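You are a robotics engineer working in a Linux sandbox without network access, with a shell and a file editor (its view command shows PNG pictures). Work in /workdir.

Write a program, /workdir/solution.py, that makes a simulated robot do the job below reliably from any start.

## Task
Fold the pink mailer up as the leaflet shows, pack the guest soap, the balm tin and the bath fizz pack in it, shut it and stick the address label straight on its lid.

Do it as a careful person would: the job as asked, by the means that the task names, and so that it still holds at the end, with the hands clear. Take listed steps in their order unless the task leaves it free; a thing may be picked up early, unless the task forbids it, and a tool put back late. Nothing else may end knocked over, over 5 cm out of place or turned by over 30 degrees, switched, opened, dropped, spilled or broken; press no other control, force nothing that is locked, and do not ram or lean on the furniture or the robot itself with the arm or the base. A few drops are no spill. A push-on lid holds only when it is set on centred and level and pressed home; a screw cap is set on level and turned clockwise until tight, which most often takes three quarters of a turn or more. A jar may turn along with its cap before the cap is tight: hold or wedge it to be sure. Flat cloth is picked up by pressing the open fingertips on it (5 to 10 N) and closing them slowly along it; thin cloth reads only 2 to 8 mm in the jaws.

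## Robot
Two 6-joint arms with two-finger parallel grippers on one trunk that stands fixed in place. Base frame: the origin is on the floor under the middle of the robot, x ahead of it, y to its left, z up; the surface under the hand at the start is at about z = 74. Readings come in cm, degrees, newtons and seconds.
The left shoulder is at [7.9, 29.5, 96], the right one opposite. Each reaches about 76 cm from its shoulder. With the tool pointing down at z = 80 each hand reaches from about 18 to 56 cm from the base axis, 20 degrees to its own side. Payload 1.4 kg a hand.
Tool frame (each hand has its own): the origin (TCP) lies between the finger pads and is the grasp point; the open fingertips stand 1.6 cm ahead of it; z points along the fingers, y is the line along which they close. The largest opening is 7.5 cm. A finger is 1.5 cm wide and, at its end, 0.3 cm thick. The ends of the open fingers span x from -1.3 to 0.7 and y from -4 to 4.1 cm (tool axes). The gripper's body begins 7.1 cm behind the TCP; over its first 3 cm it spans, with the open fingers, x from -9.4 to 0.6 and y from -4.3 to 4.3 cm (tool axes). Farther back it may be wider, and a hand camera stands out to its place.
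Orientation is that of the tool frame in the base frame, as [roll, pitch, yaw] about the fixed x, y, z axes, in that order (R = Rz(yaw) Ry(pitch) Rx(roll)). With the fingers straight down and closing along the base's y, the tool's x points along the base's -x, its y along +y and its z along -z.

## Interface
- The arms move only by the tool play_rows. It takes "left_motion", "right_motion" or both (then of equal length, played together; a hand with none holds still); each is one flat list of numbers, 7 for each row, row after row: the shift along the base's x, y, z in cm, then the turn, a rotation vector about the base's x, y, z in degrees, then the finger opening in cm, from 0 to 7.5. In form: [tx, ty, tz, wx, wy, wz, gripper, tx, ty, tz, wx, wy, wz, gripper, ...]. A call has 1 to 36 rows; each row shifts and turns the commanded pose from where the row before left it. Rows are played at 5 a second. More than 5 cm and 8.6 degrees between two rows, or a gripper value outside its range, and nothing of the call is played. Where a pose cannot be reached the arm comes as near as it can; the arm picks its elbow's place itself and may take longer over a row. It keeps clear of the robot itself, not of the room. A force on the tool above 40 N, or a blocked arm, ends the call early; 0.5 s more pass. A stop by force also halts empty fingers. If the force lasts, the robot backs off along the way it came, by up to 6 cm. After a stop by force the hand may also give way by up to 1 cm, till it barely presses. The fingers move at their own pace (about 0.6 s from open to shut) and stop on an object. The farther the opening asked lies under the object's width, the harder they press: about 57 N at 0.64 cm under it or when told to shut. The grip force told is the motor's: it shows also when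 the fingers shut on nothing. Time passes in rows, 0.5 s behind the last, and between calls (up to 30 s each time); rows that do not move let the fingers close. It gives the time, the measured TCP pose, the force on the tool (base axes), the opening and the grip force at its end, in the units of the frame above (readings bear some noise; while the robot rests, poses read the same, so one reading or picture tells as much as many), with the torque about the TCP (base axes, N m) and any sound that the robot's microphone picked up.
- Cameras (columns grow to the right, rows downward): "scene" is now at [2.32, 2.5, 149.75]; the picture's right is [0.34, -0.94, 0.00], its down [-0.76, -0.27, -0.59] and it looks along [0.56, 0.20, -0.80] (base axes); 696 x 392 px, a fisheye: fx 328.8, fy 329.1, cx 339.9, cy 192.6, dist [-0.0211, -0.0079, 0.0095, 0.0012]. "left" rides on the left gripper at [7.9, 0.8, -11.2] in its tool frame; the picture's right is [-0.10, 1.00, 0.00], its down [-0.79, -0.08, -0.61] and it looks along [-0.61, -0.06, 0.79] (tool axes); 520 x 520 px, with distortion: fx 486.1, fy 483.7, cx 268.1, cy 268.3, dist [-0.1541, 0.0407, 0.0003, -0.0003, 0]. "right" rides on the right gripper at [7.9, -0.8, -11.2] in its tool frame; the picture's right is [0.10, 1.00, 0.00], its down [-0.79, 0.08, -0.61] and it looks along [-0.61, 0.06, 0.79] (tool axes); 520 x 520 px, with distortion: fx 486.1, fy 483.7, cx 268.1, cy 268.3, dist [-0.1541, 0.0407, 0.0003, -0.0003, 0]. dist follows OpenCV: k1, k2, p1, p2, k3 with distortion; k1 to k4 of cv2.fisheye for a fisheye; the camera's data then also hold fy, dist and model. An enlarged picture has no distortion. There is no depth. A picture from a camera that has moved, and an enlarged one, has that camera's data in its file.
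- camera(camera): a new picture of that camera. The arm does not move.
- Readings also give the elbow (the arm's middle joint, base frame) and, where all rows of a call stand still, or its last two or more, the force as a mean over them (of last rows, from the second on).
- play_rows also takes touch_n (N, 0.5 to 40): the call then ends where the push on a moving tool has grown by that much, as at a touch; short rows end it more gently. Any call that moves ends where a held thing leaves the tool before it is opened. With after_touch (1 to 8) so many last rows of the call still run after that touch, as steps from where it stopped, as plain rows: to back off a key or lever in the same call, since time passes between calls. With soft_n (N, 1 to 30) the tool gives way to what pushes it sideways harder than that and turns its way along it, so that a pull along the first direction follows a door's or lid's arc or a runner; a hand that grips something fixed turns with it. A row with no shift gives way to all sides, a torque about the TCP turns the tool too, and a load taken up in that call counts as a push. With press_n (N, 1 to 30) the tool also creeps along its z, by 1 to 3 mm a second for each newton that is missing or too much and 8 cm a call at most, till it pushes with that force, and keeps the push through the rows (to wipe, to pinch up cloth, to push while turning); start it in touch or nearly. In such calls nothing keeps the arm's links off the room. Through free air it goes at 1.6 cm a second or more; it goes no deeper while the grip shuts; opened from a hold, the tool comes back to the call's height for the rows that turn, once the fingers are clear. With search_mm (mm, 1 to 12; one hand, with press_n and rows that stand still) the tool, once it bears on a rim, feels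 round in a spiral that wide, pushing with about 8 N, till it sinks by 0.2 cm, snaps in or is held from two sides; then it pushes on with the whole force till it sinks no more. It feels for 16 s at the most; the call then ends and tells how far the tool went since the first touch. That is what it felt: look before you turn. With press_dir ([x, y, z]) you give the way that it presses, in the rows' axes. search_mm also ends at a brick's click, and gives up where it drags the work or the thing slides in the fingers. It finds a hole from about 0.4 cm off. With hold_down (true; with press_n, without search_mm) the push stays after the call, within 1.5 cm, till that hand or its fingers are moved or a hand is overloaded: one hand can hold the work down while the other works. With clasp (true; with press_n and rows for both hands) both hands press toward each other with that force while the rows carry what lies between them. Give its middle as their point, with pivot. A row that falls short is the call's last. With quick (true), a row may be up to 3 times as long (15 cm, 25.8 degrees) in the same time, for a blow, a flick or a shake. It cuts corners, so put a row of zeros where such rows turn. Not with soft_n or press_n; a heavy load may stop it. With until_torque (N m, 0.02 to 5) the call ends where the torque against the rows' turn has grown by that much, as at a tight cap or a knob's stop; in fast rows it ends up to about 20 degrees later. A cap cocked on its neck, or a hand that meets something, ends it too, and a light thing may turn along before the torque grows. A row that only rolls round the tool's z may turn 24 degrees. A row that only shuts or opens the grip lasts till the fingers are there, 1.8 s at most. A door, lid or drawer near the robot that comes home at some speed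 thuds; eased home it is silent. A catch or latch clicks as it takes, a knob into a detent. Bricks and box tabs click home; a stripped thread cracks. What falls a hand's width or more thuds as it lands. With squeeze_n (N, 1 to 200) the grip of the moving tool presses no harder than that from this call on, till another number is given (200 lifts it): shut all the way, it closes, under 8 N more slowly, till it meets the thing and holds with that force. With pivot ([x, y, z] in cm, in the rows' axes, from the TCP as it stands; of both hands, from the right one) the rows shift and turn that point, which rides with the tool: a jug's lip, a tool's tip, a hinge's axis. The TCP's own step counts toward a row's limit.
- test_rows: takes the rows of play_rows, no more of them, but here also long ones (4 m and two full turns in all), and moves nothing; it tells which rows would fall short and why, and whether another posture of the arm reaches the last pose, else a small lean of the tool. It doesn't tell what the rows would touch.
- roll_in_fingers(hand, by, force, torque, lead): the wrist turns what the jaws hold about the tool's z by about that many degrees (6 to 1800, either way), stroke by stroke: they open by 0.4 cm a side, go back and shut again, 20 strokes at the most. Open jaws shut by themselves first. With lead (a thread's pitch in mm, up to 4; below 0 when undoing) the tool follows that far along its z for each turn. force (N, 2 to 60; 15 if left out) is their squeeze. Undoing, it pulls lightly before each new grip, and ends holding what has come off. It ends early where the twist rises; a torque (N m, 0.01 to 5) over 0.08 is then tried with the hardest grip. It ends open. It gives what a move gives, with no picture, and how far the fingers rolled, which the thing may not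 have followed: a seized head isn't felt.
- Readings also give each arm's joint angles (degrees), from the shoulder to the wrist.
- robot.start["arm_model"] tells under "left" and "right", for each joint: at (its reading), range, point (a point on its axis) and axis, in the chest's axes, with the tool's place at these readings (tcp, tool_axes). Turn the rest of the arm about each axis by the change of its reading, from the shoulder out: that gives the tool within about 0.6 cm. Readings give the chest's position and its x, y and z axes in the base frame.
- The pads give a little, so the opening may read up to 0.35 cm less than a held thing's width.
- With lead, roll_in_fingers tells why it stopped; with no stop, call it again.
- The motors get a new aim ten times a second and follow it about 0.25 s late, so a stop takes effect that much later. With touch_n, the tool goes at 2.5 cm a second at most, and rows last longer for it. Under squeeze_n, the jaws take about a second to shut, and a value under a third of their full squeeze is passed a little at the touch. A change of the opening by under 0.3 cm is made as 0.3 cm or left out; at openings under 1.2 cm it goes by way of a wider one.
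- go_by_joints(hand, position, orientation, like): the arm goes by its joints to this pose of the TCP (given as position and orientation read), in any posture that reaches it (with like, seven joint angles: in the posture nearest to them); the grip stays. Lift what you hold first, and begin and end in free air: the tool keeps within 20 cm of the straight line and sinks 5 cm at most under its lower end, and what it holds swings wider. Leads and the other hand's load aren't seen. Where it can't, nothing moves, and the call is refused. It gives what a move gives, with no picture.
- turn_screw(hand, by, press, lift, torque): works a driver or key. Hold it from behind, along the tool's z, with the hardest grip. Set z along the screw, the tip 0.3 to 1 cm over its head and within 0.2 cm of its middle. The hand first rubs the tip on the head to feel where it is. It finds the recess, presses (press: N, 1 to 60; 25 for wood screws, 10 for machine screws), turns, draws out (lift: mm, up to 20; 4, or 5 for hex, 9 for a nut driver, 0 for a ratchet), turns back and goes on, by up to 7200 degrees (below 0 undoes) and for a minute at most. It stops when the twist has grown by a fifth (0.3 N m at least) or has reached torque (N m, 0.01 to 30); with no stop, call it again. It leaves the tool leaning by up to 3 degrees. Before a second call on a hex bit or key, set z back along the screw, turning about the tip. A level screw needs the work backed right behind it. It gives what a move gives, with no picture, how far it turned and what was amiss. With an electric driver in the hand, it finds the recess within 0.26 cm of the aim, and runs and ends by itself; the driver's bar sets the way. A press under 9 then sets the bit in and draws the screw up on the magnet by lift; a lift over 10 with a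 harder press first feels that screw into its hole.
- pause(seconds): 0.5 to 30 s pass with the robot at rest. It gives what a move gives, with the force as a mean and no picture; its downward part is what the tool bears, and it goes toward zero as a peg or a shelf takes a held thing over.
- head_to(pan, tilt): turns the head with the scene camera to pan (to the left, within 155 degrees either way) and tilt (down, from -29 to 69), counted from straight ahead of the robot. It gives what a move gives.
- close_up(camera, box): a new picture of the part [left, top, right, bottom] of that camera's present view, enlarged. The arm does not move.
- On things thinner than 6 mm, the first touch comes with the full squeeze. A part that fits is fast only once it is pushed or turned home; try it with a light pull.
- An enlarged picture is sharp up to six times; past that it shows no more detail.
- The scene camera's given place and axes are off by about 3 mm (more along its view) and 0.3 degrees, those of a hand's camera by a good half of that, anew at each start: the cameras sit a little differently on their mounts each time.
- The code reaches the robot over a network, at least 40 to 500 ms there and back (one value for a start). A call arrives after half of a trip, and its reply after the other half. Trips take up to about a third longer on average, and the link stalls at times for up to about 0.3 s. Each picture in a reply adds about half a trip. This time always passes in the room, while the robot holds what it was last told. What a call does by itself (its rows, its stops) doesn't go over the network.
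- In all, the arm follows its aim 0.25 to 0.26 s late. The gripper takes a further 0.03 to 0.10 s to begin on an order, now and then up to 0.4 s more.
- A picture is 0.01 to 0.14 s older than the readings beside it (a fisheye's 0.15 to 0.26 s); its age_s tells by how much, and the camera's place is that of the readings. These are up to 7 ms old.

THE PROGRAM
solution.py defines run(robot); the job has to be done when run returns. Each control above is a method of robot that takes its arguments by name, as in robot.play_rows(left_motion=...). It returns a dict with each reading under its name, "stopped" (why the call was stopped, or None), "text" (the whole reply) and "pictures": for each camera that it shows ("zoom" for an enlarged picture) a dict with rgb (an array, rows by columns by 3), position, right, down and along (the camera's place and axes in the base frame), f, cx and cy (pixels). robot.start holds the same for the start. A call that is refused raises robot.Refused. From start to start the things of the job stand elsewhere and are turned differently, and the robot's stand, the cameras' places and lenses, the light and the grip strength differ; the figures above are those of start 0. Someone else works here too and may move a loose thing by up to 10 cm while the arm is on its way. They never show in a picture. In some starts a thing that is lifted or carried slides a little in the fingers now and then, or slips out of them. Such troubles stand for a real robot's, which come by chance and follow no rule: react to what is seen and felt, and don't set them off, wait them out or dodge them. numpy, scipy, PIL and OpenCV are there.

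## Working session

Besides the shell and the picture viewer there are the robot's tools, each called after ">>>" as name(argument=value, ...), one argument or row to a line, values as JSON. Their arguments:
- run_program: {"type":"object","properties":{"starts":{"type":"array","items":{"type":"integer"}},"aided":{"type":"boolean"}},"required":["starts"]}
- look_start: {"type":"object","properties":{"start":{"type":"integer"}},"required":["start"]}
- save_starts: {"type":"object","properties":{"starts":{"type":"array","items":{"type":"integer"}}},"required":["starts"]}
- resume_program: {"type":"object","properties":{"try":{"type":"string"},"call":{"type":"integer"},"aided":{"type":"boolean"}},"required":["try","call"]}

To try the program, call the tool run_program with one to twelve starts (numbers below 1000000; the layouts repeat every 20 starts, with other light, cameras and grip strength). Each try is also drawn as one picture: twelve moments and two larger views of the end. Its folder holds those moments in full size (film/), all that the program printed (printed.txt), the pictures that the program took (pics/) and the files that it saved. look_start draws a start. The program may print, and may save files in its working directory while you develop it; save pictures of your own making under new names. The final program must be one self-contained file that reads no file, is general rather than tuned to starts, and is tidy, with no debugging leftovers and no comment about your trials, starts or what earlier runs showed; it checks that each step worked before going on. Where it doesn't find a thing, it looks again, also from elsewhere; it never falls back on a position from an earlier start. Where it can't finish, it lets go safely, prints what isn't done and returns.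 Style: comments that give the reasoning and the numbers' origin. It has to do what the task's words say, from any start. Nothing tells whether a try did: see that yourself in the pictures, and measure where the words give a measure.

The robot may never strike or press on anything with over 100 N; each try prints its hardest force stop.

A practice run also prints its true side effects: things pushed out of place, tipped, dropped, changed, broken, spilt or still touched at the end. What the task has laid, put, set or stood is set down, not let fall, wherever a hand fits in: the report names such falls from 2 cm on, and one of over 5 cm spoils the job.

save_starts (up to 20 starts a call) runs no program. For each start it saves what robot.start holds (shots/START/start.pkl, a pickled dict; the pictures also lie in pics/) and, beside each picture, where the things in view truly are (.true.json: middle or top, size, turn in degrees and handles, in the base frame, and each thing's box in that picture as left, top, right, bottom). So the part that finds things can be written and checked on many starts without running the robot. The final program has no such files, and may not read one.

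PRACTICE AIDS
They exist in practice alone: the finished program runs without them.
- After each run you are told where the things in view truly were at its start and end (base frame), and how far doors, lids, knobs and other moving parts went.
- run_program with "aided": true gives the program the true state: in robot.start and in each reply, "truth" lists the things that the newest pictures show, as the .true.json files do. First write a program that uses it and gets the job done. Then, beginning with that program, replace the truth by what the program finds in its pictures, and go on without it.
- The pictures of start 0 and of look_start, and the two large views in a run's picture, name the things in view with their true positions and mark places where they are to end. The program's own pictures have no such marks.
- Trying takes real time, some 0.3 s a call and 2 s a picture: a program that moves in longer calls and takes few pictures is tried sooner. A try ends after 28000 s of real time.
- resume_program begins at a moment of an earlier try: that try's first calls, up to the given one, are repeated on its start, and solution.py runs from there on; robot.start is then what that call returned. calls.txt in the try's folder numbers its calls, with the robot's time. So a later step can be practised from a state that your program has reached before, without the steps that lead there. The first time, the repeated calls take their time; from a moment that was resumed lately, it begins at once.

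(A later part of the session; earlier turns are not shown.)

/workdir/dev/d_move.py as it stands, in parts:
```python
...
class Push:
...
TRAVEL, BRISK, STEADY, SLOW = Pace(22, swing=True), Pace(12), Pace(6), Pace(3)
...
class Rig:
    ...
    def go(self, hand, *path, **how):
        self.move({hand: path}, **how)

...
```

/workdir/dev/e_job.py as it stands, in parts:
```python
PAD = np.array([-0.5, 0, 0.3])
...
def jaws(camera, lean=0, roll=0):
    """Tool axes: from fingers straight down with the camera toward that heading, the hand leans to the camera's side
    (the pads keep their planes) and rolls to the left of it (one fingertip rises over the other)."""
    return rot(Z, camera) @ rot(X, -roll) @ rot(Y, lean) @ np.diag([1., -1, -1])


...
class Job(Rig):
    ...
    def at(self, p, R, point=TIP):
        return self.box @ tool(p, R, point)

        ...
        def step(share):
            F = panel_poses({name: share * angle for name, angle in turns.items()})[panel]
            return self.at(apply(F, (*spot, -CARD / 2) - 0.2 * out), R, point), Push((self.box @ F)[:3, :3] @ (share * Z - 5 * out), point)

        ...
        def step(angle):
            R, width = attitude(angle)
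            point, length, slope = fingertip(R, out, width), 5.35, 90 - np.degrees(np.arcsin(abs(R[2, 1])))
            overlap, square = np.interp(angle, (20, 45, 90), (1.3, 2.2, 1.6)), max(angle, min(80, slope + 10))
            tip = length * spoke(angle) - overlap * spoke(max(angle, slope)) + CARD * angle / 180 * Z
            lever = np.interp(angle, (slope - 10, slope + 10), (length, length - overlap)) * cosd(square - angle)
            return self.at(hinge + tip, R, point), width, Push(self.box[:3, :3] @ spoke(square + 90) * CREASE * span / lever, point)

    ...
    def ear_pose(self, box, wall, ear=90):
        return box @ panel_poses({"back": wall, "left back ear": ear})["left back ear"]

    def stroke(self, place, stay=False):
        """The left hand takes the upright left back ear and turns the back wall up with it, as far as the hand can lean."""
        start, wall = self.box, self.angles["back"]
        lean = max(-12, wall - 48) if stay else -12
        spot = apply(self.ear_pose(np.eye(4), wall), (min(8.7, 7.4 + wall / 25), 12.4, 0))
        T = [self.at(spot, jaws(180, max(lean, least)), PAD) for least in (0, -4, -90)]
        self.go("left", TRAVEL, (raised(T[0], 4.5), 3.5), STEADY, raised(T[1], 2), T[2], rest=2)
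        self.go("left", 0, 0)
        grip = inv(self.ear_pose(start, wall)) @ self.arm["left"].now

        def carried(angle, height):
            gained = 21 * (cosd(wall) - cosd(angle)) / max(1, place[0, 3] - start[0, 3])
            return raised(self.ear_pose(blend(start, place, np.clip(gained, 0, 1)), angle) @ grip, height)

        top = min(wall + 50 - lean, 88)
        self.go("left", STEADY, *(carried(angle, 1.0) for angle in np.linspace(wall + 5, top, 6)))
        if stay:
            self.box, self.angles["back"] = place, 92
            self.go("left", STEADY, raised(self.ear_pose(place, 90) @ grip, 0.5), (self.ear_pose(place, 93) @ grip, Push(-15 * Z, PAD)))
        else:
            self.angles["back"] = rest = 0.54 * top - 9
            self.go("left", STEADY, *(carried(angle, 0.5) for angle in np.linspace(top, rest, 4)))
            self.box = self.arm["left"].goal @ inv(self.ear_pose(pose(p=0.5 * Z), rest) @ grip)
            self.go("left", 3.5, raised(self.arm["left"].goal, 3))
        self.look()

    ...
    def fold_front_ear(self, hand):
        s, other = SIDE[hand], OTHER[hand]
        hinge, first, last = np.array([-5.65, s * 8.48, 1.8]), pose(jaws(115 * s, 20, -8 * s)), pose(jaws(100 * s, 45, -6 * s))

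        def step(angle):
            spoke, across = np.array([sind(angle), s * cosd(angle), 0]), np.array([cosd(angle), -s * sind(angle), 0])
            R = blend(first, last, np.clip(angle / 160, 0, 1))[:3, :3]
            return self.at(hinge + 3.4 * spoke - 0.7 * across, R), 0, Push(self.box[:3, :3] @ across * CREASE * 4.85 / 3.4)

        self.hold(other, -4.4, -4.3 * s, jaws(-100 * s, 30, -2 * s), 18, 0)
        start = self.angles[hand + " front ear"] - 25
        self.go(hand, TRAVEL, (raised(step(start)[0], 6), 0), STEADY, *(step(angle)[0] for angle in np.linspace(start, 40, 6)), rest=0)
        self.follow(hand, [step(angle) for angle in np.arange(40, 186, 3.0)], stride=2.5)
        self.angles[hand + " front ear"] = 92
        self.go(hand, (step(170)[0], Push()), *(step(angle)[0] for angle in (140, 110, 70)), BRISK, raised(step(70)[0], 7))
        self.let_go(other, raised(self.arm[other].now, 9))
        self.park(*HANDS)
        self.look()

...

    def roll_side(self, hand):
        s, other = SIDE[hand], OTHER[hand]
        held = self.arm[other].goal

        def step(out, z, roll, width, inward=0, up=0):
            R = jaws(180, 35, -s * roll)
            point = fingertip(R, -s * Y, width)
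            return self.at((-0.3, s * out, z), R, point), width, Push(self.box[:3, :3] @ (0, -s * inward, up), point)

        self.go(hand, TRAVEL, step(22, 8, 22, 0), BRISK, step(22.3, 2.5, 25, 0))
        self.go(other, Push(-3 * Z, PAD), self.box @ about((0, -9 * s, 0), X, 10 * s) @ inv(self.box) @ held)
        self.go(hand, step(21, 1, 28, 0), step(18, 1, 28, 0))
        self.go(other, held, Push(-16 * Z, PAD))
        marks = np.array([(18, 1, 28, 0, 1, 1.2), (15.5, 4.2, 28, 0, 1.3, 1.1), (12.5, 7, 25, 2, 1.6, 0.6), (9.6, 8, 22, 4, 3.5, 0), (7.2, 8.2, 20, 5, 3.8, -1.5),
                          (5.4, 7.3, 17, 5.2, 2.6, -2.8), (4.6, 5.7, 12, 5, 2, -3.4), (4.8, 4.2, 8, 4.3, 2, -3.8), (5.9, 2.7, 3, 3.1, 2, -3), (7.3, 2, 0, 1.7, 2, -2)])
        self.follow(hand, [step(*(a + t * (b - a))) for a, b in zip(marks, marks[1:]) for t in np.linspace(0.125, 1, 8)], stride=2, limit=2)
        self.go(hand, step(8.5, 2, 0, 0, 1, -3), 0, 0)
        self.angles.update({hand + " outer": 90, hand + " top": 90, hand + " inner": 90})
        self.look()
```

```bash
cd /workdir && ./L 16 4 300 60
```

```text
runs/069_start11
== x_v done: call 106 t 257.4
107 l[-4.8 4.4 0.1] e[-0.4 0.1 -0.2] r[0 1 0] f[ 0.7 -0. -17.1] w0.0/41 box[ 0.1 -0.3 0.2] 1/0 B=34 F=80 LBe=86 LFe=-34 RBe=91 RFe=-34
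108 r[ -9.7 -14.4 9.8] e[-5.7 -2.9 8. ] r[ -9 5 -17] f[ 0.2 1.4 -3.3] w0.3/0 box[ 0.1 -0.3 0.2] 1/0 B=34 F=80 LBe=86 LFe=-34 RBe~91 RFe=-34
109 r[ -5.5 -11.4 1.8] e[-1.5 0.2 -0. ] r[1 3 0] f[ 1.9 -0.5 -1.4] w0.0/43 box[ 0.2 -0.1 0.1] 2/0 B=34 F=80 LBe=86 LFe=-34 RBe=91 RFe=55
110 r[ -4.3 -10.9 1.9] e[-0.3 0.6 0.1] r[2 1 1] f[ 2. -0. -0.8] w0.0/42 box[ 0.2 -0.1 0.1] 2/0 B=34 F=80 LBe=86 LFe=-34 RBe=91 RFe=68
111 r[-2.7 -9.2 1.9] e[-0.3 0.5 0.1] r[0 0 0] f[ 0.5 -0.8 4.2] w0.0/42 box[ 0.2 -0.1 0.1] 2/0 B=34 F=80 LBe=86 LFe=-34 RBe=91 RFe=93
112 r[-3.3 -7.2 1.4] e[-0.7 -0.4 -0.4] r[-1 1 0] f[-0.4 0.7 2.2] w0.0/42 box[ 0.2 -0.1 0.1] 2/0 B=34 F=80 LBe=86 LFe=-34 RBe=91 RFe=127
113 r[-4.7 -5.7 1.3] e[-0.2 -0.5 -0.5] r[-1 1 0] f[-1.2 1.1 0.6] w0.0/42 box[ 0.2 -0.1 0.1] 2/0 B=34 F=80 LBe=86 LFe=-34 RBe=91 RFe=166
114 r[-4.6 -5.5 1.5] e[ 0.6 -0.5 -0.3] r[-1 -1 -1] f[-1.7 2.1 -1.6] w0.0/42 box[ 0.2 -0.1 0.1] 2/0 B=34 F=80 LBe=86 LFe=-34 RBe=91 RFe=161
115 r[-4.5 -5.5 1.6] e[ 0.7 -0.5 -0.2] r[-1 -1 -1] f[-2.9 1. 0.1] w0.0/42
116 r[-4.5 -5.5 1.6] e[ 0.7 -0.5 -0.2] r[-1 -1 -1] f[-3.5 0.8 0.4] w0.0/42
117 r[-4.6 -5.5 1.6] e[ 0.6 -0.4 -0.2] r[-1 -1 -1] f[-4.1 0.7 0.3] w0.0/42
118 r[-4.7 -5.5 1.6] e[ 0.5 -0.4 -0.2] r[-1 -1 -1] f[-4.5 0.7 0.1] w0.0/42 box[ 0.2 -0.1 0.1] 2/0 B=34 F=80 LBe=86 LFe=-34 RBe=91 RFe=162
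119 r[-4.7 -5.5 1.6] e[ 0.4 -0.4 -0.2] r[-1 -1 -1] f[-4.9 0.8 -0.1] w0.0/42
120 r[ -2.6 -10.1 9. ] e[0.1 0.2 0.2] r[ 0 -1 0] f[-0.3 -1.1 1.8] w0.0/42 box[ 0.1 -0.2 0.1] 1/0 B=34 F=80 LBe=86 LFe=-35 RBe=91 RFe=93
121 l[-4.6 3.8 9.7] e[ 0.2 -0.1 0.3] r[-1 0 0] f[ 0. -0.3 -1.4] w0.0/41 box[-0.1 -0.1 0.2] 2/0 B=34 F=80 LBe=86 LFe=-34 RBe=91 RFe=93
122 l[-12. 46.6 22.3] e[-0.1 0. -0.1] r[0 0 0] f[ 0.2 -0.1 1.1] w0.0/41 r[-11.9 -45.3 22.4] e[-0.1 0.2 -0.1] r[0 0 0] f[ 0. -0.3 0.4] w0.0/43 box[-0.1 -0.1 0.2] 2/0 B~34 F~80 LBe~86 LFe=-34 RBe~91 RFe=93
123 snap look 163 box[-0.1 -0.1 0.2] 2/0 B~34 F~80 LBe~86 LFe=-34 RBe~91 RFe=93
== fold_front_ear_right done: call 123 t 293.5
== x_q done: call 123 t 293.5
134 snap look 175 box[ 0.4 -0.6 0.1] -2/0 B~34 F~74 LBe~86 LFe=90 RBe~91 RFe=93
== fold_front_ear_left done: call 134 t 324.2
139 snap look 181 box[ 0.1 -0.3 0.1] -2/0 B=92 F=74 LBe=91 LFe=89 RBe=91 RFe=93
== stand_back done: call 139 t 335.8
== x_v_own done: call 139 t 335.8
141 r[ -0.7 -22.1 2.2] e[-0.4 0.2 -0.3] r[0 1 0] f[-3.6 -3.3 7.3] w0.0/42 box[ 0.5 -0.3 0.1] 0/0 B=92 F=74 LBe=91 LFe=89 RBe~91 RFe~93
143 l[1.2 9.2 3.6] e[-0.2 0.2 0.2] r[ 1 0 -1] f[ 2.1 -1.2 -4.7] w0.2/55 box[ 0.4 -0.3 1.6] -1/10 B=92 F=74 LBe=91 LFe=89 Lo=10 RBe~91 RFe~93
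145 r[ -0.2 -19.4 0.3] e[ 0.1 -1.4 -0.7] r[-3 1 -2] f[ 0.4 3.3 -0.3] w0.0/43 box[0.7 0.1 1.7] 0/10 B=92 F=74 LBe=91 LFe=89 Lo=10 RBe~91 RFe~93
147 l[1. 8.7 3.2] e[-0.4 0.3 -0.1] r[ 0 1 -1] f[ -2.8 0.2 -11.2] w0.2/55 box[ 0.8 -0. 0.3] 0/1 B=92 F=74 LBe=91 LFe=89 RBe~91 RFe~93 Ri=7 Ro=13 Rt=8
149 r[ -0. -18.4 1.3] e[ 0.3 -0.7 -0.1] r[-2 0 -1] f[-1.2 1.8 3.1] w0.0/42 box[ 0.8 -0. 0.3] 0/1 B=92 F=74 LBe=91 LFe=89 RBe~91 RFe~93 Ri=10 Ro=15 Rt=11
151 r[ 0.4 -16.4 3.5] e[0.7 0.1 0.5] r[ 0 -2 0] f[-1. 1.3 1.8] w0.0/42 box[ 0.8 -0. 0.2] 0/1 B=92 F~74 LBe=91 LFe=89 RBe=91 RFe~93 Ri=14 Ro=22 Rt=22
153 r[ 0.4 -14.3 5.7] e[0.7 0.5 0.8] r[ 1 -2 0] f[ 0.4 1.7 -1.3] w0.6/0 box[ 0.8 -0. 0.2] 0/1 B~92 F~74 LBe=91 LFe=89 RBe=91 RFe=93 Ri=10 Ro=41 Rt=21
155 r[ 0.2 -12.3 7.5] e[0.5 0.2 0.5] r[ 1 -1 0] f[ 0.6 1.7 -1.8] w2.0/0 box[ 0.8 -0. 0.2] 0/1 B~92 F~74 LBe=91 LFe=89 RBe=91 RFe=93 Ri=6 Ro=58 Rt=16
157 r[ 0.1 -9.4 8.4] e[0.4 0.5 0.5] r[ 1 -1 0] f[-1.8 -0.1 2.3] w3.7/0 box[ 0.8 -0. 0.2] 0/1 B~92 F~74 LBe=91 LFe=89 RBe=91 RFe=93 Ri=6 Rw=-3 Ro=79 Rt=16
159 r[-0. -7.2 8.4] e[ 0.3 -0. 0.2] r[0 0 0] f[ 0.3 3. -1.8] w5.0/0 box[ 0.8 -0. 0.2] 0/0 B~92 F~74 LBe=91 LFe=89 RBe=91 RFe=93 Ri=13 Rw=-6 Ro=89 Rt=23
161 r[-0.1 -6. 7.2] e[ 0.2 -0.6 -0.1] r[-1 0 -1] f[ 1.2 4.1 -4.5] w5.0/0 box[ 0.8 -0. 0.1] 0/0 B~92 F~74 LBe=90 LFe=89 RBe=91 RFe=93 Ri=35 Rw=-6 Ro=90 Rt=30
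163 r[ 0. -5. 6.1] e[ 0.3 -0.3 0.2] r[-1 -1 -1] f[ 0.7 2.9 -3.9] w5.0/0 box[ 0.8 -0. 0.1] 0/0 B~92 F~74 LBe=90 LFe=89 RBe=94 RFe=93 Ri=61 Rw=-4 Ro=91 Rt=30
165 r[ 0.1 -4.3 4.6] e[0.4 0.5 0.4] r[ 1 -1 0] f[ 0.1 1.5 -3.9] w4.4/1 box[ 0.8 -0. 0.1] 0/0 B~92 F~74 LBe=90 LFe=89 RBe=101 RFe=94 Ri=82 Rw=-4 Ro=91 Rt=30
167 r[ 0.2 -5.2 3.7] e[0.5 0.5 0.8] r[ 1 -1 0] f[ 2.5 2.9 -8. ] w3.3/2 box[ 0.8 -0. 0.1] 0/0 B~92 F~74 LBe=90 LFe=89 RBe=105 RFe=94 Ri=103 Rw=-4 Ro=91 Rt=29
169 r[ 0.3 -6.1 3.5] e[0.6 0.7 1.2] r[ 1 -1 0] f[ 2.8 3. -8.1] w2.6/29 box[ 0.8 -0. 0.1] 0/0 B~92 F~74 LBe=90 LFe=89 RBe=100 RFe=92 Ri=112 Rw=-4 Ro=91 Rt=28
171 r[ 0.3 -6.5 3.4] e[0.6 0.8 1.4] r[ 2 -1 0] f[ 3. 3.2 -8.2] w2.3/38 box[ 0.8 -0. 0.1] 0/0 B~92 F~74 LBe=90 LFe=89 RBe=92 RFe=90 Ri=116 Rw=-4 Ro=90 Rt=30
173 r[ 0.3 -6.6 3.4] e[0.6 0.7 1.4] r[ 1 -1 0] f[ 3.6 3.9 -9.6] w2.3/35 box[ 0.8 -0. 0.1] 0/0 B~92 F~74 LBe=90 LFe=89 RBe=92 RFe=90 Ri=116 Rw=-4 Ro=90 Rt=31
175 r[ 0.3 -6.6 3.4] e[0.6 0.7 1.4] r[ 1 -1 0] f[ 3.6 4.3 -10. ] w2.2/33
177 r[ 0.3 -6.6 3.4] e[0.6 0.7 1.4] r[ 1 -1 0] f[ 3.7 4.7 -10.6] w2.2/31 box[ 0.8 -0. 0.1] 0/0 B~92 F~74 LBe=90 LFe=89 RBe=92 RFe=90 Ri=116 Rw=-4 Ro=90 Rt=32
179 r[ 0.3 -6.7 3.4] e[0.6 0.6 1.4] r[ 1 -1 0] f[ 3.9 5. -11.1] w2.2/29 box[ 0.8 -0. 0.1] 0/0 B~92 F~74 LBe=90 LFe=89 RBe=92 RFe=90 Ri=117 Rw=-4 Ro=90 Rt=32
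181 r[ 0.3 -6.7 3.4] e[0.6 0.6 1.4] r[ 1 -1 0] f[ 3.9 5. -11. ] w2.1/28 box[ 0.8 -0. 0.1] 0/0 B~92 F~74 LBe=90 LFe=89 RBe=92 RFe=90 Ri=117 Rw=-4 Ro=90 Rt=33
183 r[ 0.3 -6.7 3.4] e[0.6 0.6 1.4] r[ 1 -1 0] f[ 3.9 5. -11.1] w2.0/26 box[ 0.8 -0. 0.1] 0/0 B~92 F~74 LBe=90 LFe=89 RBe=92 RFe=90 Ri=118 Rw=-4 Ro=90 Rt=34
185 r[ 0.3 -6.7 3.4] e[0.6 0.6 1.4] r[ 1 -1 0] f[ 3.9 5. -11.2] w2.0/23
187 r[ 0.3 -6.7 3.4] e[0.6 0.6 1.4] r[ 1 -1 0] f[ 3.9 5. -11.1] w1.9/20 box[ 0.8 -0. 0.1] 0/0 B~92 F~74 LBe=90 LFe=89 RBe=92 RFe=90 Ri=119 Rw=-4 Ro=90 Rt=34
189 r[ 0.3 -6.8 3.4] e[0.6 0.5 1.4] r[ 1 -1 0] f[ 3.9 5.1 -11.2] w1.9/16 box[ 0.8 -0. 0.1] 0/0 B~92 F~74 LBe=90 LFe=89 RBe=92 RFe=90 Ri=119 Rw=-4 Ro=90 Rt=35
191 r[ 0.3 -6.8 3.3] e[0.6 0.5 1.3] r[ 1 -1 0] f[ 3.7 5. -10.8] w1.8/11 box[ 0.8 -0. 0.1] 0/0 B~92 F~74 LBe=90 LFe=89 RBe=92 RFe=90 Ri=122 Rw=-3 Ro=90 Rt=34
193 r[ 0.4 -8. 3.3] e[0.7 0.5 1.3] r[ 0 -2 0] f[ 3.8 2.4 -10.9] w1.1/44 box[ 0.8 -0. 0.1] 0/0 B~92 F~74 LBe=90 LFe=89 RBe=91 RFe=90 Ri=125 Rw=-4 Ro=90 Rt=46
194 snap look 238 box[ 0.8 -0. 0.1] 0/0 B~92 F~74 LBe=90 LFe=89 RBe~91 RFe=90 Ri=125 Rw=-4 Ro=90 Rt=46
== roll_side_right done: call 194 t 370.0
```

View /workdir/pics/m.png

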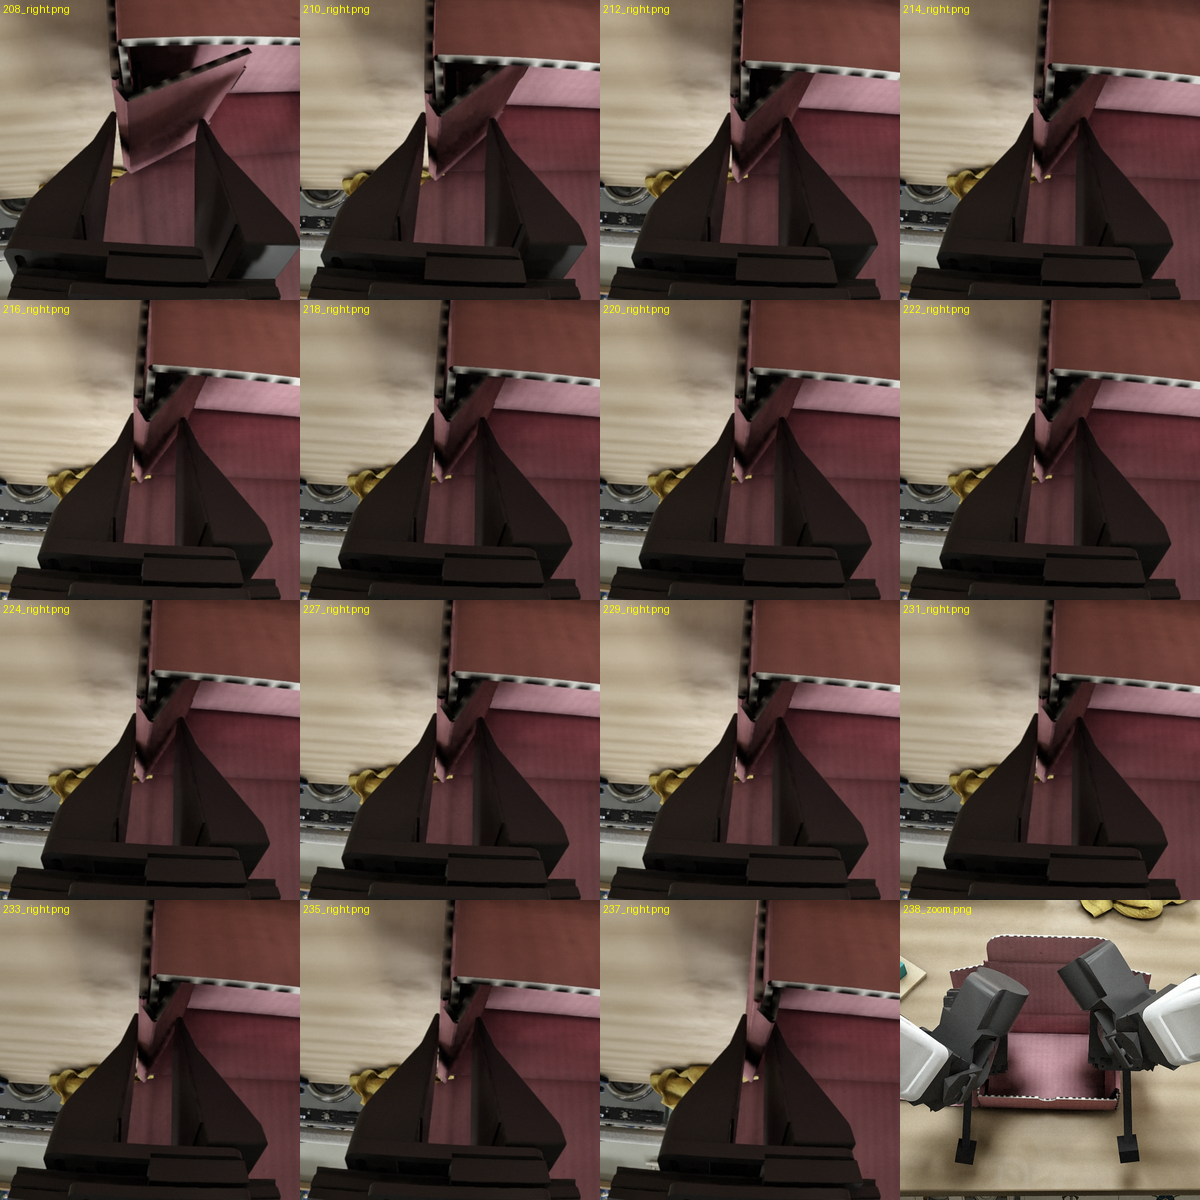

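```bash
cd /workdir && python3 - <<'E'
p='dev/e_job.py'; s=open(p).read()
s=s.replace("""self.box, self.angles["back"] = place, 92""","""self.box, self.angles["back"] = place, 87""")
s=s.replace("""(self.ear_pose(place, 93) @ grip, Push(-15 * Z, PAD)))""","""(self.ear_pose(place, 93) @ grip, Push(-12 * Z, PAD)), (self.ear_pose(place, 87) @ grip, Push(-8 * Z, PAD)))""")
s=s.replace("self.go(other, held, Push(-16 * Z, PAD))","self.go(other, held, Push(-9 * Z, PAD))")
s=s.replace("step(21, 1, 28, 0), step(18, 1, 28, 0)","step(20.5, 1.9, 28, 0), step(17.6, 1.9, 28, 0)").replace("[(18, 1, 28, 0, 1, 1.2)","[(17.6, 1.9, 28, 0, 1, 1.2)")
s=s.replace("np.arange(40, 186, 3.0)","np.arange(40, 180, 3.0)")
open(p,'w').write(s)
E
./B "stand_back x_v:own roll_side:right" 069_start11/ck_fold_front_ear_left.pkl
```

```text
(40.2, -1, 3) stand_back t=336 cmd trunk=4.4[9]@138 card=-0.9[1, 8]@138
   x_v:own t=336 
   roll_side:right t=359 hands=2.0[11, 11]@154 card=-0.4[0, 14]@155 stuff=-2.0[3, 0]@139
resume at call 134
```

>>> resume_program(
  try="069_start11",
  call=134,
  aided=true,
)

```text
start 11: the program ran to its end; ended at 369 s after 56 calls; force stops 0; side effects: gift box left back ear is still touched; gift box right side is still touched; gift box right inner is still touched; picture: runs/070_start11/film.png
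truly, at the start (base frame, cm): pink mailer middle [33.3, 1.5, 74.1], turned -95.0 degrees; guest soap middle [45.3, 34.4, 75.9], turned -127.0 degrees; pink mailer inside top [33.7, 1.5, 74.3], turned -95.0 degrees; balm tin middle [51.6, 29.7, 75.8], turned -127.0 degrees; bath fizz pack middle [57.8, 25.0, 76.0], turned -127.0 degrees; address label middle [50.7, -42.9, 81.5], turned -78.0 degrees; pink mailer right outer wall middle [32.3, -9.9, 74.1], turned to -0.0 degrees (shut 90.0, open 0.0); pink mailer right wall top middle [32.1, -12.9, 74.1], turned to 0.0 degrees (shut 90.0, open 0.0); pink mailer right inner wall middle [31.8, -15.8, 74.1], turned to 0.0 degrees (shut 90.0, open 0.0); pink mailer right front ear middle [24.2, -8.7, 74.1], turned to -0.0 degrees (shut 90.0, open 0.0); pink mailer right back ear middle [40.5, -10.1, 74.1], turned to 0.0 degrees (shut 90.0, open 0.0); pink mailer front wall middle [25.1, 2.3, 74.1], turned to -0.0 degrees (shut 90.0, open 0.0); pink mailer back wall middle [41.6, 0.8, 74.1], turned to -0.0 degrees (shut 90.0, open 0.0); pink mailer right lid wing middle [49.0, -9.5, 74.1], turned to 0.0 degrees (shut 90.0, open 0.0); pink mailer lid middle [49.7, 0.1, 74.1], turned to -0.0 degrees (shut 90.0, open 0.0); pink mailer left outer wall middle [34.3, 13.0, 74.1], turned to -0.0 degrees (shut 90.0, open 0.0)
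truly, at the end (base frame, cm): pink mailer middle [41.7, 0.6, 74.1], turned -93.0 degrees; guest soap middle [45.3, 34.4, 75.9], turned -127.0 degrees; pink mailer inside top [42.1, 0.5, 74.3], turned -93.0 degrees; bath fizz pack middle [57.8, 25.0, 76.0], turned -127.0 degrees; pink mailer right wall top middle [41.2, -7.9, 79.7], turned to 52.4 degrees (shut 90.0, open 0.0); pink mailer right inner wall middle [41.2, -7.5, 77.3], turned to 124.4 degrees (shut 90.0, open 0.0); pink mailer right outer wall middle [41.2, -8.2, 76.8], turned to 90.6 degrees (shut 90.0, open 0.0); pink mailer left back ear middle [45.4, 8.7, 76.8], turned to 93.2 degrees (shut 90.0, open 0.0); pink mailer right front ear middle [37.5, -7.7, 77.1], turned to 90.0 degrees (shut 90.0, open 0.0); pink mailer left front ear middle [38.5, 9.3, 77.1], turned to 89.3 degrees (shut 90.0, open 0.0); pink mailer left outer wall middle [42.3, 12.0, 74.2], turned to 0.9 degrees (shut 90.0, open 0.0); pink mailer left wall top middle [42.5, 15.0, 74.2], turned to 0.1 degrees (shut 90.0, open 0.0); pink mailer left lid wing middle [48.3, 9.8, 85.1], turned to 0.1 degrees (shut 90.0, open 0.0); pink mailer right lid wing middle [47.2, -9.4, 85.1], turned to 0.0 degrees (shut 90.0, open 0.0); pink mailer back wall middle [47.4, 0.2, 76.8], turned to 88.1 degrees (shut 90.0, open 0.0); pink mailer left inner wall middle [42.6, 17.9, 74.3], turned to -0.0 degrees (shut 90.0, open 0.0)
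truly, parts that move: pink mailer right outer wall turns from 90 (shut) to 0 (open) degrees: -0 at the start, -0.9 to 90.7 on the way, 90.6 at the end; pink mailer right wall top turns from 90 (shut) to 0 (open) degrees: 0 at the start, -0.2 to 65.9 on the way, 52.4 at the end; pink mailer right inner wall turns from 90 (shut) to 0 (open) degrees: 0 at the start, -0.1 to 124.6 on the way, 124.4 at the end; pink mailer right front ear turns from 90 (shut) to 0 (open) degrees: -0 at the start, -37.1 to 166 on the way, 90 at the end; pink mailer right back ear turns from 90 (shut) to 0 (open) degrees: 0 at the start, 0 to 95.1 on the way, 90 at the end; pink mailer front wall turns from 90 (shut) to 0 (open) degrees: -0 at the start, -0 to 80.3 on the way, 73.5 at the end; pink mailer back wall turns from 90 (shut) to 0 (open) degrees: -0 at the start, -0 to 88.1 on the way, 88.1 at the end; pink mailer right lid wing turns from 90 (shut) to 0 (open) degrees: 0 at the start, 0 to 0 on the way, 0 at the end
```

```bash
cd /workdir && ./L 12 4 300 30
```

```text
runs/070_start11
139 snap look 183 box[-0.1 -0.4 0.1] -2/0 B=87 F=74 LBe=91 LFe=89 RBe=91 RFe~93
== stand_back done: call 139 t 335.9
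== x_v_own done: call 139 t 335.9
141 r[ -0.7 -22.1 2.1] e[-0.4 0.2 -0.4] r[0 1 0] f[-4. -3.6 8.4] w0.0/42 box[ 0.5 -0.3 0.1] 0/0 B=87 F=74 LBe=91 LFe=89 RBe~91 RFe~93
143 l[1.8 9.4 4. ] e[-0.1 0.3 0.2] r[1 0 0] f[ 3.4 -1.8 -7.5] w0.2/55 box[ 0.8 -0.2 1.6] 0/9 B=87 F~74 LBe=90 LFe=89 Lo=10 RBe~91 RFe~93
145 r[ -0.4 -18.7 1.2] e[-0.1 -1.1 -0.7] r[-2 1 -1] f[ 1.4 3.4 -1.7] w0.0/43 box[1.1 0.7 1.6] 0/9 B=87 F~74 LBe=91 LFe=89 Lo=9 RBe~91 RFe~93
147 l[2.3 9.1 3.8] e[0.3 0.6 0.1] r[0 0 1] f[-3. -0.5 -5.5] w0.2/55 box[1.3 0.5 0.2] 0/0 B=88 F~74 LBe=92 LFe=89 RBe~91 RFe~93 Ri=7 Ro=13 Rt=8
149 r[ 0. -18. 2.] e[ 0.3 -0.7 -0.2] r[-2 0 -1] f[-1.3 1.8 3.2] w0.0/42 box[1.4 0.4 0.2] 0/0 B=88 F~74 LBe=92 LFe=89 RBe~91 RFe~93 Ri=10 Ro=15 Rt=11
151 r[ 0.4 -15.5 4.5] e[0.7 0.2 0.6] r[ 1 -2 0] f[-0.6 1.4 0.8] w0.0/42 box[1.5 0.4 0.1] 1/0 B=88 F~74 LBe=91 LFe=89 RBe~91 RFe=93 Ri=15 Ro=20 Rt=31
153 r[ 0.3 -13.7 6.3] e[0.6 0.3 0.7] r[ 1 -2 0] f[ 1.1 2.5 -2.4] w1.0/0 box[1.4 0.4 0.1] 0/0 B=88 F~74 LBe=92 LFe=89 RBe~91 RFe=93 Ri=10 Ro=37 Rt=30
155 r[ 0.1 -11.4 7.7] e[0.4 0.4 0.5] r[ 1 -1 0] f[-0.8 0.5 0.4] w2.5/0 box[1.3 0.5 0.2] 0/0 B~88 F~74 LBe=92 LFe=89 RBe~91 RFe=93 Ri=6 Ro=59 Rt=23
157 r[-0.2 -8.4 8.7] e[0.1 0.9 0.7] r[ 2 -1 1] f[-0.4 0.3 0.4] w4.1/0 box[1.2 0.6 0.2] -1/0 B~88 F~74 LBe=93 LFe=89 RBe=91 RFe=93 Ri=5 Ro=79 Rt=22
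159 r[-0.2 -5.8 8.2] e[0.1 0.5 0.5] r[ 1 -1 1] f[ 0.4 1.3 -2.2] w5.0/0 box[1.2 0.6 0.1] -1/0 B~88 F~74 LBe=93 LFe=89 RBe=91 RFe=93 Ri=10 Ro=90 Rt=33
161 r[-0.2 -4.6 6.3] e[0.1 0.2 0.2] r[0 0 0] f[ 0.2 0.9 -2. ] w5.0/0 box[1.2 0.6 0.1] -1/0 B~88 F~74 LBe=93 LFe=89 RBe=92 RFe=102 Ri=15 Ro=91 Rt=66
163 r[ 0.2 -3.8 5. ] e[0.5 1. 0.8] r[ 2 -1 0] f[ 0.5 0.4 -3.4] w4.4/0 box[1.2 0.6 0.1] -1/0 B~88 F~74 LBe=93 LFe=89 RBe=95 RFe=100 Ri=53 Ro=91 Rt=53
165 r[ 0.4 -4.5 4.1] e[0.7 1. 0.9] r[ 2 -1 0] f[ 1. 1. -4.4] w3.6/0 box[1.2 0.6 0.1] -1/0 B~88 F~74 LBe=93 LFe=89 RBe=94 RFe=95 Ri=78 Ro=91 Rt=47
167 r[ 0.3 -5.1 3.9] e[0.6 1. 1.3] r[ 2 -1 0] f[ 2.5 1.9 -7. ] w2.8/4 box[1.1 0.6 0.1] -1/0 B~88 F~74 LBe=93 LFe=89 RBe=92 RFe=94 Ri=93 Ro=90 Rt=42
169 r[ 0.3 -5.6 3.8] e[0.6 1. 1.4] r[ 2 -2 0] f[ 3.5 2.3 -8.9] w2.5/9 box[1.1 0.6 0.1] -1/0 B~88 F~74 LBe=93 LFe=89 RBe=92 RFe=92 Ri=102 Ro=90 Rt=39
171 r[ 0.3 -5.7 3.8] e[0.6 1.1 1.5] r[ 2 -2 0] f[ 4.1 2.8 -10.4] w2.4/12 box[1.1 0.6 0.1] -1/0 B~88 F~74 LBe=93 LFe=89 RBe=92 RFe=90 Ri=105 Ro=90 Rt=38
173 r[ 0.3 -5.9 3.7] e[0.6 1.1 1.6] r[ 2 -2 0] f[ 4.3 3.2 -10.9] w2.2/14 box[1.1 0.6 0.1] -1/0 B~88 F~74 LBe=93 LFe=89 RBe=92 RFe=89 Ri=109 Ro=89 Rt=37
175 r[ 0.3 -5.9 3.7] e[0.6 1. 1.5] r[ 2 -2 0] f[ 4.6 3.7 -11.9] w2.2/12 box[1.1 0.6 0.1] -1/0 B~88 F~74 LBe=93 LFe=89 RBe=92 RFe=89 Ri=110 Ro=89 Rt=37
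177 r[ 0.3 -6. 3.7] e[0.6 1.2 1.6] r[ 2 -2 0] f[ 4.2 3.5 -11. ] w2.0/16 box[1.2 0.6 0.1] -1/0 B~88 F~74 LBe=93 LFe=89 RBe=92 RFe=89 Ri=112 Ro=89 Rt=37
179 r[ 0.3 -6. 3.6] e[0.6 1.1 1.6] r[ 2 -2 0] f[ 4.3 4. -11.7] w2.0/14 box[1.2 0.6 0.1] -1/0 B~88 F~74 LBe=93 LFe=89 RBe=92 RFe=89 Ri=112 Ro=89 Rt=38
181 r[ 0.3 -6. 3.6] e[0.6 1.1 1.5] r[ 2 -2 0] f[ 4.3 4.3 -11.7] w2.0/12 box[1.2 0.6 0.1] -1/0 B~88 F~74 LBe=93 LFe=89 RBe=92 RFe=90 Ri=113 Ro=90 Rt=38
183 r[ 0.3 -6. 3.5] e[0.6 1.1 1.5] r[ 2 -2 0] f[ 4.6 4.6 -12.5] w1.9/13 box[1.2 0.7 0.1] -1/0 B~88 F~74 LBe=93 LFe=89 RBe=92 RFe=91 Ri=112 Ro=90 Rt=40
185 r[ 0.3 -6. 3.5] e[0.6 1.1 1.4] r[ 2 -2 0] f[ 4.5 4.6 -12.3] w1.9/6 box[1.2 0.7 0.1] -1/0 B~88 F~74 LBe=93 LFe=89 RBe=92 RFe=92 Ri=111 Ro=90 Rt=42
187 r[ 0.3 -6.1 3.4] e[0.6 1.2 1.4] r[ 2 -2 0] f[ 4. 4.2 -11.2] w1.8/9 box[1.2 0.7 0.1] -1/0 B~88 F~74 LBe=93 LFe=89 RBe=92 RFe=92 Ri=112 Ro=90 Rt=45
189 r[ 0.5 -7.5 3.2] e[0.8 1. 1.2] r[ 1 -2 0] f[ 4.4 1.7 -12.6] w0.9/55 box[1.2 0.7 0.1] -1/0 B~88 F~74 LBe=93 LFe=89 RBe=90 RFe=90 Ri=124 Ro=91 Rt=52
190 snap look 236 box[1.2 0.7 0.1] -1/0 B~88 F~74 LBe=93 LFe=89 RBe~90 RFe=90 Ri=124 Ro=91 Rt=52
== roll_side_right done: call 190 t 368.3
```

View /workdir/pics/m.png

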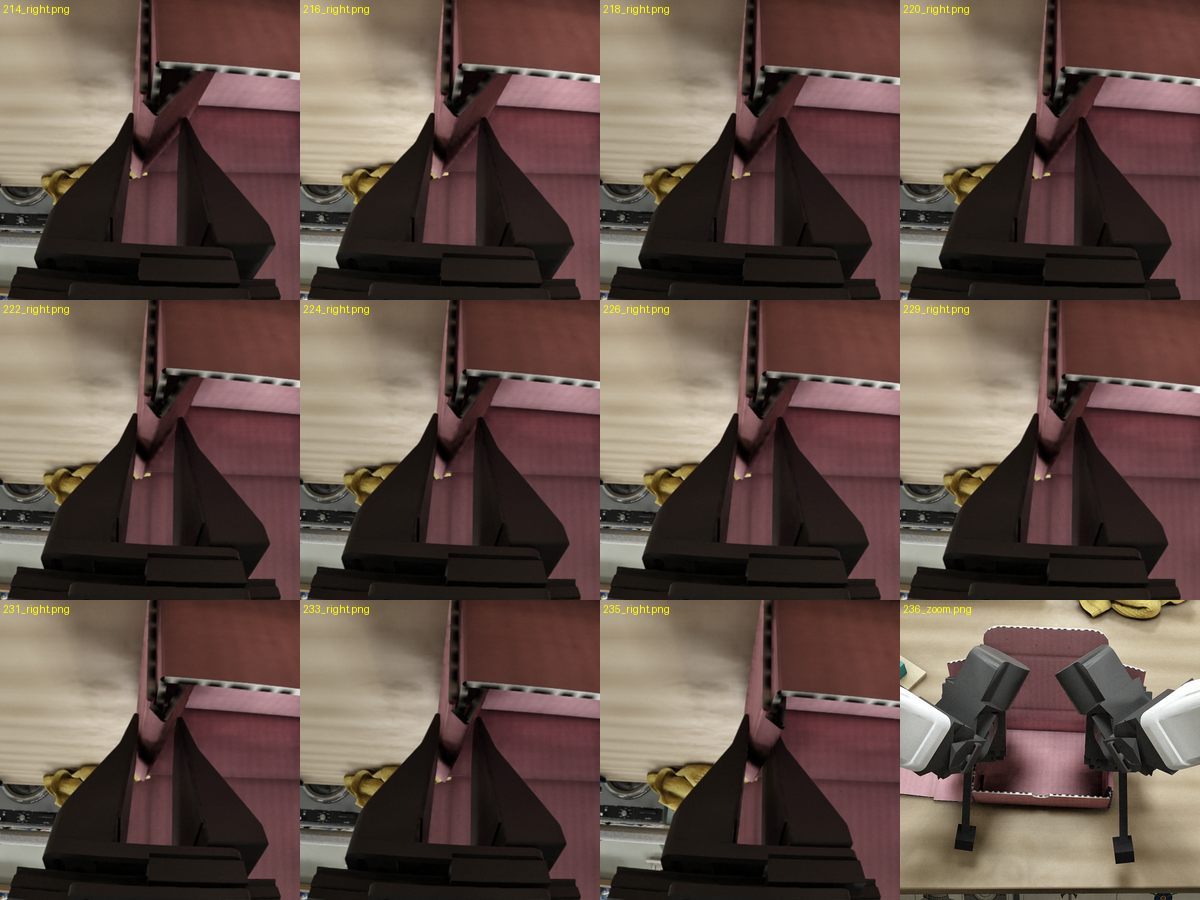

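```bash
cd /workdir && python3 - <<'E'
p='dev/e_job.py'; s=open(p).read()
s=s.replace('''    def roll_side(self, hand):''','''    def stand_front(self):
        R = jaws(-150, 25)
        self.go("right", TRAVEL, (self.at((-9, -6, 10), R), 0), BRISK, self.at((-9.3, -6, 4.2), R), STEADY,
                (self.at((-6.2, -6, 4.2), R), Push(3 * self.box[:3, 0])), 0, (self.at((-8, -6, 4.5), R), Push()), BRISK, self.at((-8, -10, 10), R))
        self.angles["front"] = 85

    def roll_side(self, hand):''')
open(p,'w').write(s)
E
./B "x_v stand_front x_v:own roll_side:right" 070_start11/ck_stand_back.pkl
```

```text
(40.2, -1, 3) x_v t=336 
   stand_front t=342 hands=2.0[11, 11]@140 cmd hands=0.5[11, 6]@140 cmd trunk=0.5[9]@140 trunk=1.0[9]@140 card=0.9[1, 1]@140
   x_v:own t=342 
   roll_side:right t=363 hands=0.7[11, 11]@156 cmd hands=0.6[11, 11]@156 card=-0.5[0, 14]@157 stuff=-1.7[3, 0]@141
resume at call 139
```

>>> resume_program(
  try="070_start11",
  call=139,
  aided=true,
)

```text
start 11: the program ran to its end; ended at 364 s after 34 calls; force stops 0; side effects: gift box left back ear is still touched; gift box right side is still touched; gift box right inner is still touched; picture: runs/071_start11/film.png
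truly, at the start (base frame, cm): pink mailer middle [33.3, 1.5, 74.1], turned -95.0 degrees; guest soap middle [45.3, 34.4, 75.9], turned -127.0 degrees; pink mailer inside top [33.7, 1.5, 74.3], turned -95.0 degrees; balm tin middle [51.6, 29.7, 75.8], turned -127.0 degrees; bath fizz pack middle [57.8, 25.0, 76.0], turned -127.0 degrees; address label middle [50.7, -42.9, 81.5], turned -78.0 degrees; pink mailer right outer wall middle [32.3, -9.9, 74.1], turned to -0.0 degrees (shut 90.0, open 0.0); pink mailer right wall top middle [32.1, -12.9, 74.1], turned to 0.0 degrees (shut 90.0, open 0.0); pink mailer right inner wall middle [31.8, -15.8, 74.1], turned to 0.0 degrees (shut 90.0, open 0.0); pink mailer right front ear middle [24.2, -8.7, 74.1], turned to -0.0 degrees (shut 90.0, open 0.0); pink mailer right back ear middle [40.5, -10.1, 74.1], turned to 0.0 degrees (shut 90.0, open 0.0); pink mailer front wall middle [25.1, 2.3, 74.1], turned to -0.0 degrees (shut 90.0, open 0.0); pink mailer back wall middle [41.6, 0.8, 74.1], turned to -0.0 degrees (shut 90.0, open 0.0); pink mailer right lid wing middle [49.0, -9.5, 74.1], turned to 0.0 degrees (shut 90.0, open 0.0); pink mailer lid middle [49.7, 0.1, 74.1], turned to -0.0 degrees (shut 90.0, open 0.0); pink mailer left outer wall middle [34.3, 13.0, 74.1], turned to -0.0 degrees (shut 90.0, open 0.0)
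truly, at the end (base frame, cm): pink mailer middle [41.9, 0.4, 74.1], turned -92.0 degrees; guest soap middle [45.3, 34.4, 75.9], turned -127.0 degrees; pink mailer inside top [42.3, 0.4, 74.3], turned -92.0 degrees; bath fizz pack middle [57.8, 25.0, 76.0], turned -127.0 degrees; pink mailer right wall top middle [41.6, -8.1, 79.5], turned to 84.7 degrees (shut 90.0, open 0.0); pink mailer right inner wall middle [41.7, -7.1, 77.0], turned to 80.2 degrees (shut 90.0, open 0.0); pink mailer right outer wall middle [41.6, -8.4, 76.8], turned to 89.2 degrees (shut 90.0, open 0.0); pink mailer left back ear middle [45.5, 8.7, 76.7], turned to 91.8 degrees (shut 90.0, open 0.0); pink mailer right front ear middle [38.3, -7.9, 76.8], turned to 90.0 degrees (shut 90.0, open 0.0); pink mailer left front ear middle [38.9, 9.1, 76.8], turned to 89.3 degrees (shut 90.0, open 0.0); pink mailer left outer wall middle [42.3, 11.9, 74.2], turned to 0.9 degrees (shut 90.0, open 0.0); pink mailer left wall top middle [42.4, 14.9, 74.2], turned to 0.1 degrees (shut 90.0, open 0.0); pink mailer left lid wing middle [48.3, 9.9, 85.1], turned to 0.1 degrees (shut 90.0, open 0.0); pink mailer back wall middle [47.7, 0.2, 76.8], turned to 88.3 degrees (shut 90.0, open 0.0); pink mailer front wall middle [36.1, 0.6, 76.8], turned to 85.9 degrees (shut 90.0, open 0.0); pink mailer left inner wall middle [42.5, 17.8, 74.3], turned to -0.1 degrees (shut 90.0, open 0.0)
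truly, parts that move: pink mailer right outer wall turns from 90 (shut) to 0 (open) degrees: -0 at the start, -0.9 to 90.5 on the way, 89.2 at the end; pink mailer right wall top turns from 90 (shut) to 0 (open) degrees: 0 at the start, -0.2 to 98.8 on the way, 84.7 at the end; pink mailer right inner wall turns from 90 (shut) to 0 (open) degrees: 0 at the start, -0.1 to 80.2 on the way, 80.2 at the end; pink mailer right front ear turns from 90 (shut) to 0 (open) degrees: -0 at the start, -0 to 93 on the way, 90 at the end; pink mailer right back ear turns from 90 (shut) to 0 (open) degrees: 0 at the start, 0 to 91.3 on the way, 89.7 at the end; pink mailer front wall turns from 90 (shut) to 0 (open) degrees: -0 at the start, -0 to 85.9 on the way, 85.9 at the end; pink mailer back wall turns from 90 (shut) to 0 (open) degrees: -0 at the start, -0 to 88.3 on the way, 88.3 at the end; pink mailer right lid wing turns from 90 (shut) to 0 (open) degrees: 0 at the start, 0 to 0 on the way, 0 at the end
```

```bash
cd /workdir && ./L 8 4 300 30
```

```text
runs/071_start11
== x_v done: call 139 t 335.9
140 r[-7.9 -9.7 10.1] e[0.1 0.3 0.1] r[ 0 -1 0] f[ 0.4 -0.5 -1.1] w0.0/42 box[ 0.7 -0.4 0.1] 2/0 B=87 F=86 LBe=90 LFe=89 RBe~91 RFe=93
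== stand_front done: call 140 t 342.0
== x_v_own done: call 140 t 342.0
142 r[ -0.8 -22.2 2.2] e[-0.5 0.1 -0.3] r[0 1 0] f[-3. -2.8 6.6] w0.0/42 box[ 0.7 -0.4 0.1] 2/0 B=87 F=86 LBe=90 LFe=89 RBe~91 RFe~93
144 l[1.8 9.4 4. ] e[-0.1 0.3 0.2] r[1 0 0] f[ 3.3 -1.8 -7.2] w0.2/55 box[ 1. -0.3 1.6] 2/10 B=87 F=86 LBe=89 LFe=89 Lo=10 RBe~91 RFe~93
146 r[ -0.6 -18.8 1.2] e[-0.3 -1.2 -0.7] r[-3 1 -1] f[0.5 2.7 0.2] w0.0/42 box[1.3 0.7 1.6] 1/9 B=87 F~86 LBe=91 LFe=89 Lo=10 RBe~91 RFe~93
148 l[2.3 9.1 3.8] e[0.4 0.7 0. ] r[ 0 -1 1] f[-3.8 -0.4 -5. ] w0.2/55 box[1.5 0.4 0.2] 0/0 B=88 F~86 LBe=92 LFe=89 RBe~91 RFe~93 Ri=7 Ro=14 Rt=8
150 r[ -0.2 -18.2 1.8] e[ 0.1 -0.8 -0.4] r[-2 0 -1] f[-0.8 2.3 2.5] w0.0/42 box[1.6 0.4 0.2] 1/0 B=88 F~86 LBe=91 LFe=89 RBe~91 RFe~93 Ri=11 Ro=14 Rt=12
152 r[ 0.5 -15.5 4.7] e[0.8 0.2 0.8] r[ 1 -2 0] f[-0.7 1.7 0.7] w0.0/42 box[1.8 0.3 0.1] 2/0 B~88 F~86 LBe=90 LFe=89 RBe~91 RFe=93 Ri=15 Ro=22 Rt=29
154 r[ 0.3 -13.2 6.8] e[0.6 0.4 0.8] r[ 1 -2 0] f[ 0.4 1.9 -1.2] w1.2/0 box[1.7 0.3 0.1] 2/0 B=88 F~86 LBe=90 LFe=89 RBe~91 RFe=93 Ri=9 Ro=44 Rt=26
156 r[ -0.1 -10.3 8.1] e[0.2 0.8 0.6] r[ 2 -1 1] f[-1.3 -0.5 1.5] w3.0/0 box[1.6 0.4 0.2] 1/0 B~88 F~86 LBe=91 LFe=89 RBe~91 RFe=93 Ri=6 Ro=68 Rt=21
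158 r[-0.3 -7.2 8.6] e[-0. 0.9 0.4] r[ 2 -1 1] f[-1.9 -1.4 2.5] w4.6/0 box[1.5 0.5 0.1] 0/0 B~88 F~86 LBe=92 LFe=89 RBe=91 RFe=93 Ri=6 Ro=89 Rt=21
160 r[-0.3 -5.4 7.3] e[-0. 0. 0.] r[0 0 0] f[-0.3 0.9 -1.1] w5.2/0 box[1.4 0.5 0.1] 0/0 B~88 F~86 LBe=92 LFe=89 RBe=91 RFe=93 Ri=13 Ro=90 Rt=48
162 r[-0.3 -4.2 5.5] e[0. 0.5 0.1] r[1 0 0] f[-0.6 -0.6 0. ] w4.9/0 box[1.4 0.5 0.1] 0/0 B~88 F~86 LBe=92 LFe=89 RBe=91 RFe=93 Ri=11 Ro=90 Rt=84
164 r[-0.1 -4.3 4.2] e[0.2 0.9 0.6] r[ 2 -1 0] f[ 1.3 0.5 -3.7] w3.9/1 box[1.4 0.5 0.1] 0/0 B~88 F~86 LBe=92 LFe=89 RBe=91 RFe=93 Ri=17 Ro=90 Rt=98
166 r[ 0. -5.2 3.5] e[0.3 0.9 0.9] r[ 1 -1 1] f[ 2.4 1.2 -5.7] w2.9/2 box[1.4 0.5 0.1] 0/0 B~88 F~86 LBe=92 LFe=89 RBe=91 RFe=92 Ri=37 Ro=90 Rt=99
168 r[ 0.1 -6. 3. ] e[0.4 0.8 0.7] r[ 1 -1 0] f[ 2.8 1.3 -6.9] w2.0/2 box[1.4 0.5 0.1] 0/0 B~88 F~86 LBe=92 LFe=89 RBe=91 RFe=92 Ri=58 Ro=90 Rt=99
170 r[ 0.2 -6.4 2.9] e[0.5 0.9 0.9] r[ 1 -1 0] f[ 2.9 1.1 -6.6] w1.8/11 box[1.4 0.5 0.1] 0/0 B~88 F~86 LBe=92 LFe=89 RBe=90 RFe=90 Ri=65 Ro=90 Rt=95
172 r[ 0.1 -7.4 2.9] e[0.4 1.1 0.9] r[ 2 -1 0] f[ 1.4 0.4 -5.7] w1.6/49 box[1.4 0.5 0.1] 0/0 B~88 F~86 LBe=92 LFe=89 RBe=90 RFe=90 Ri=80 Ro=89 Rt=85
173 snap look 220 box[1.4 0.5 0.1] 0/0 B=88 F~86 LBe=92 LFe=89 RBe~90 RFe=90 Ri=80 Ro=89 Rt=85
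== roll_side_right done: call 173 t 364.2
```

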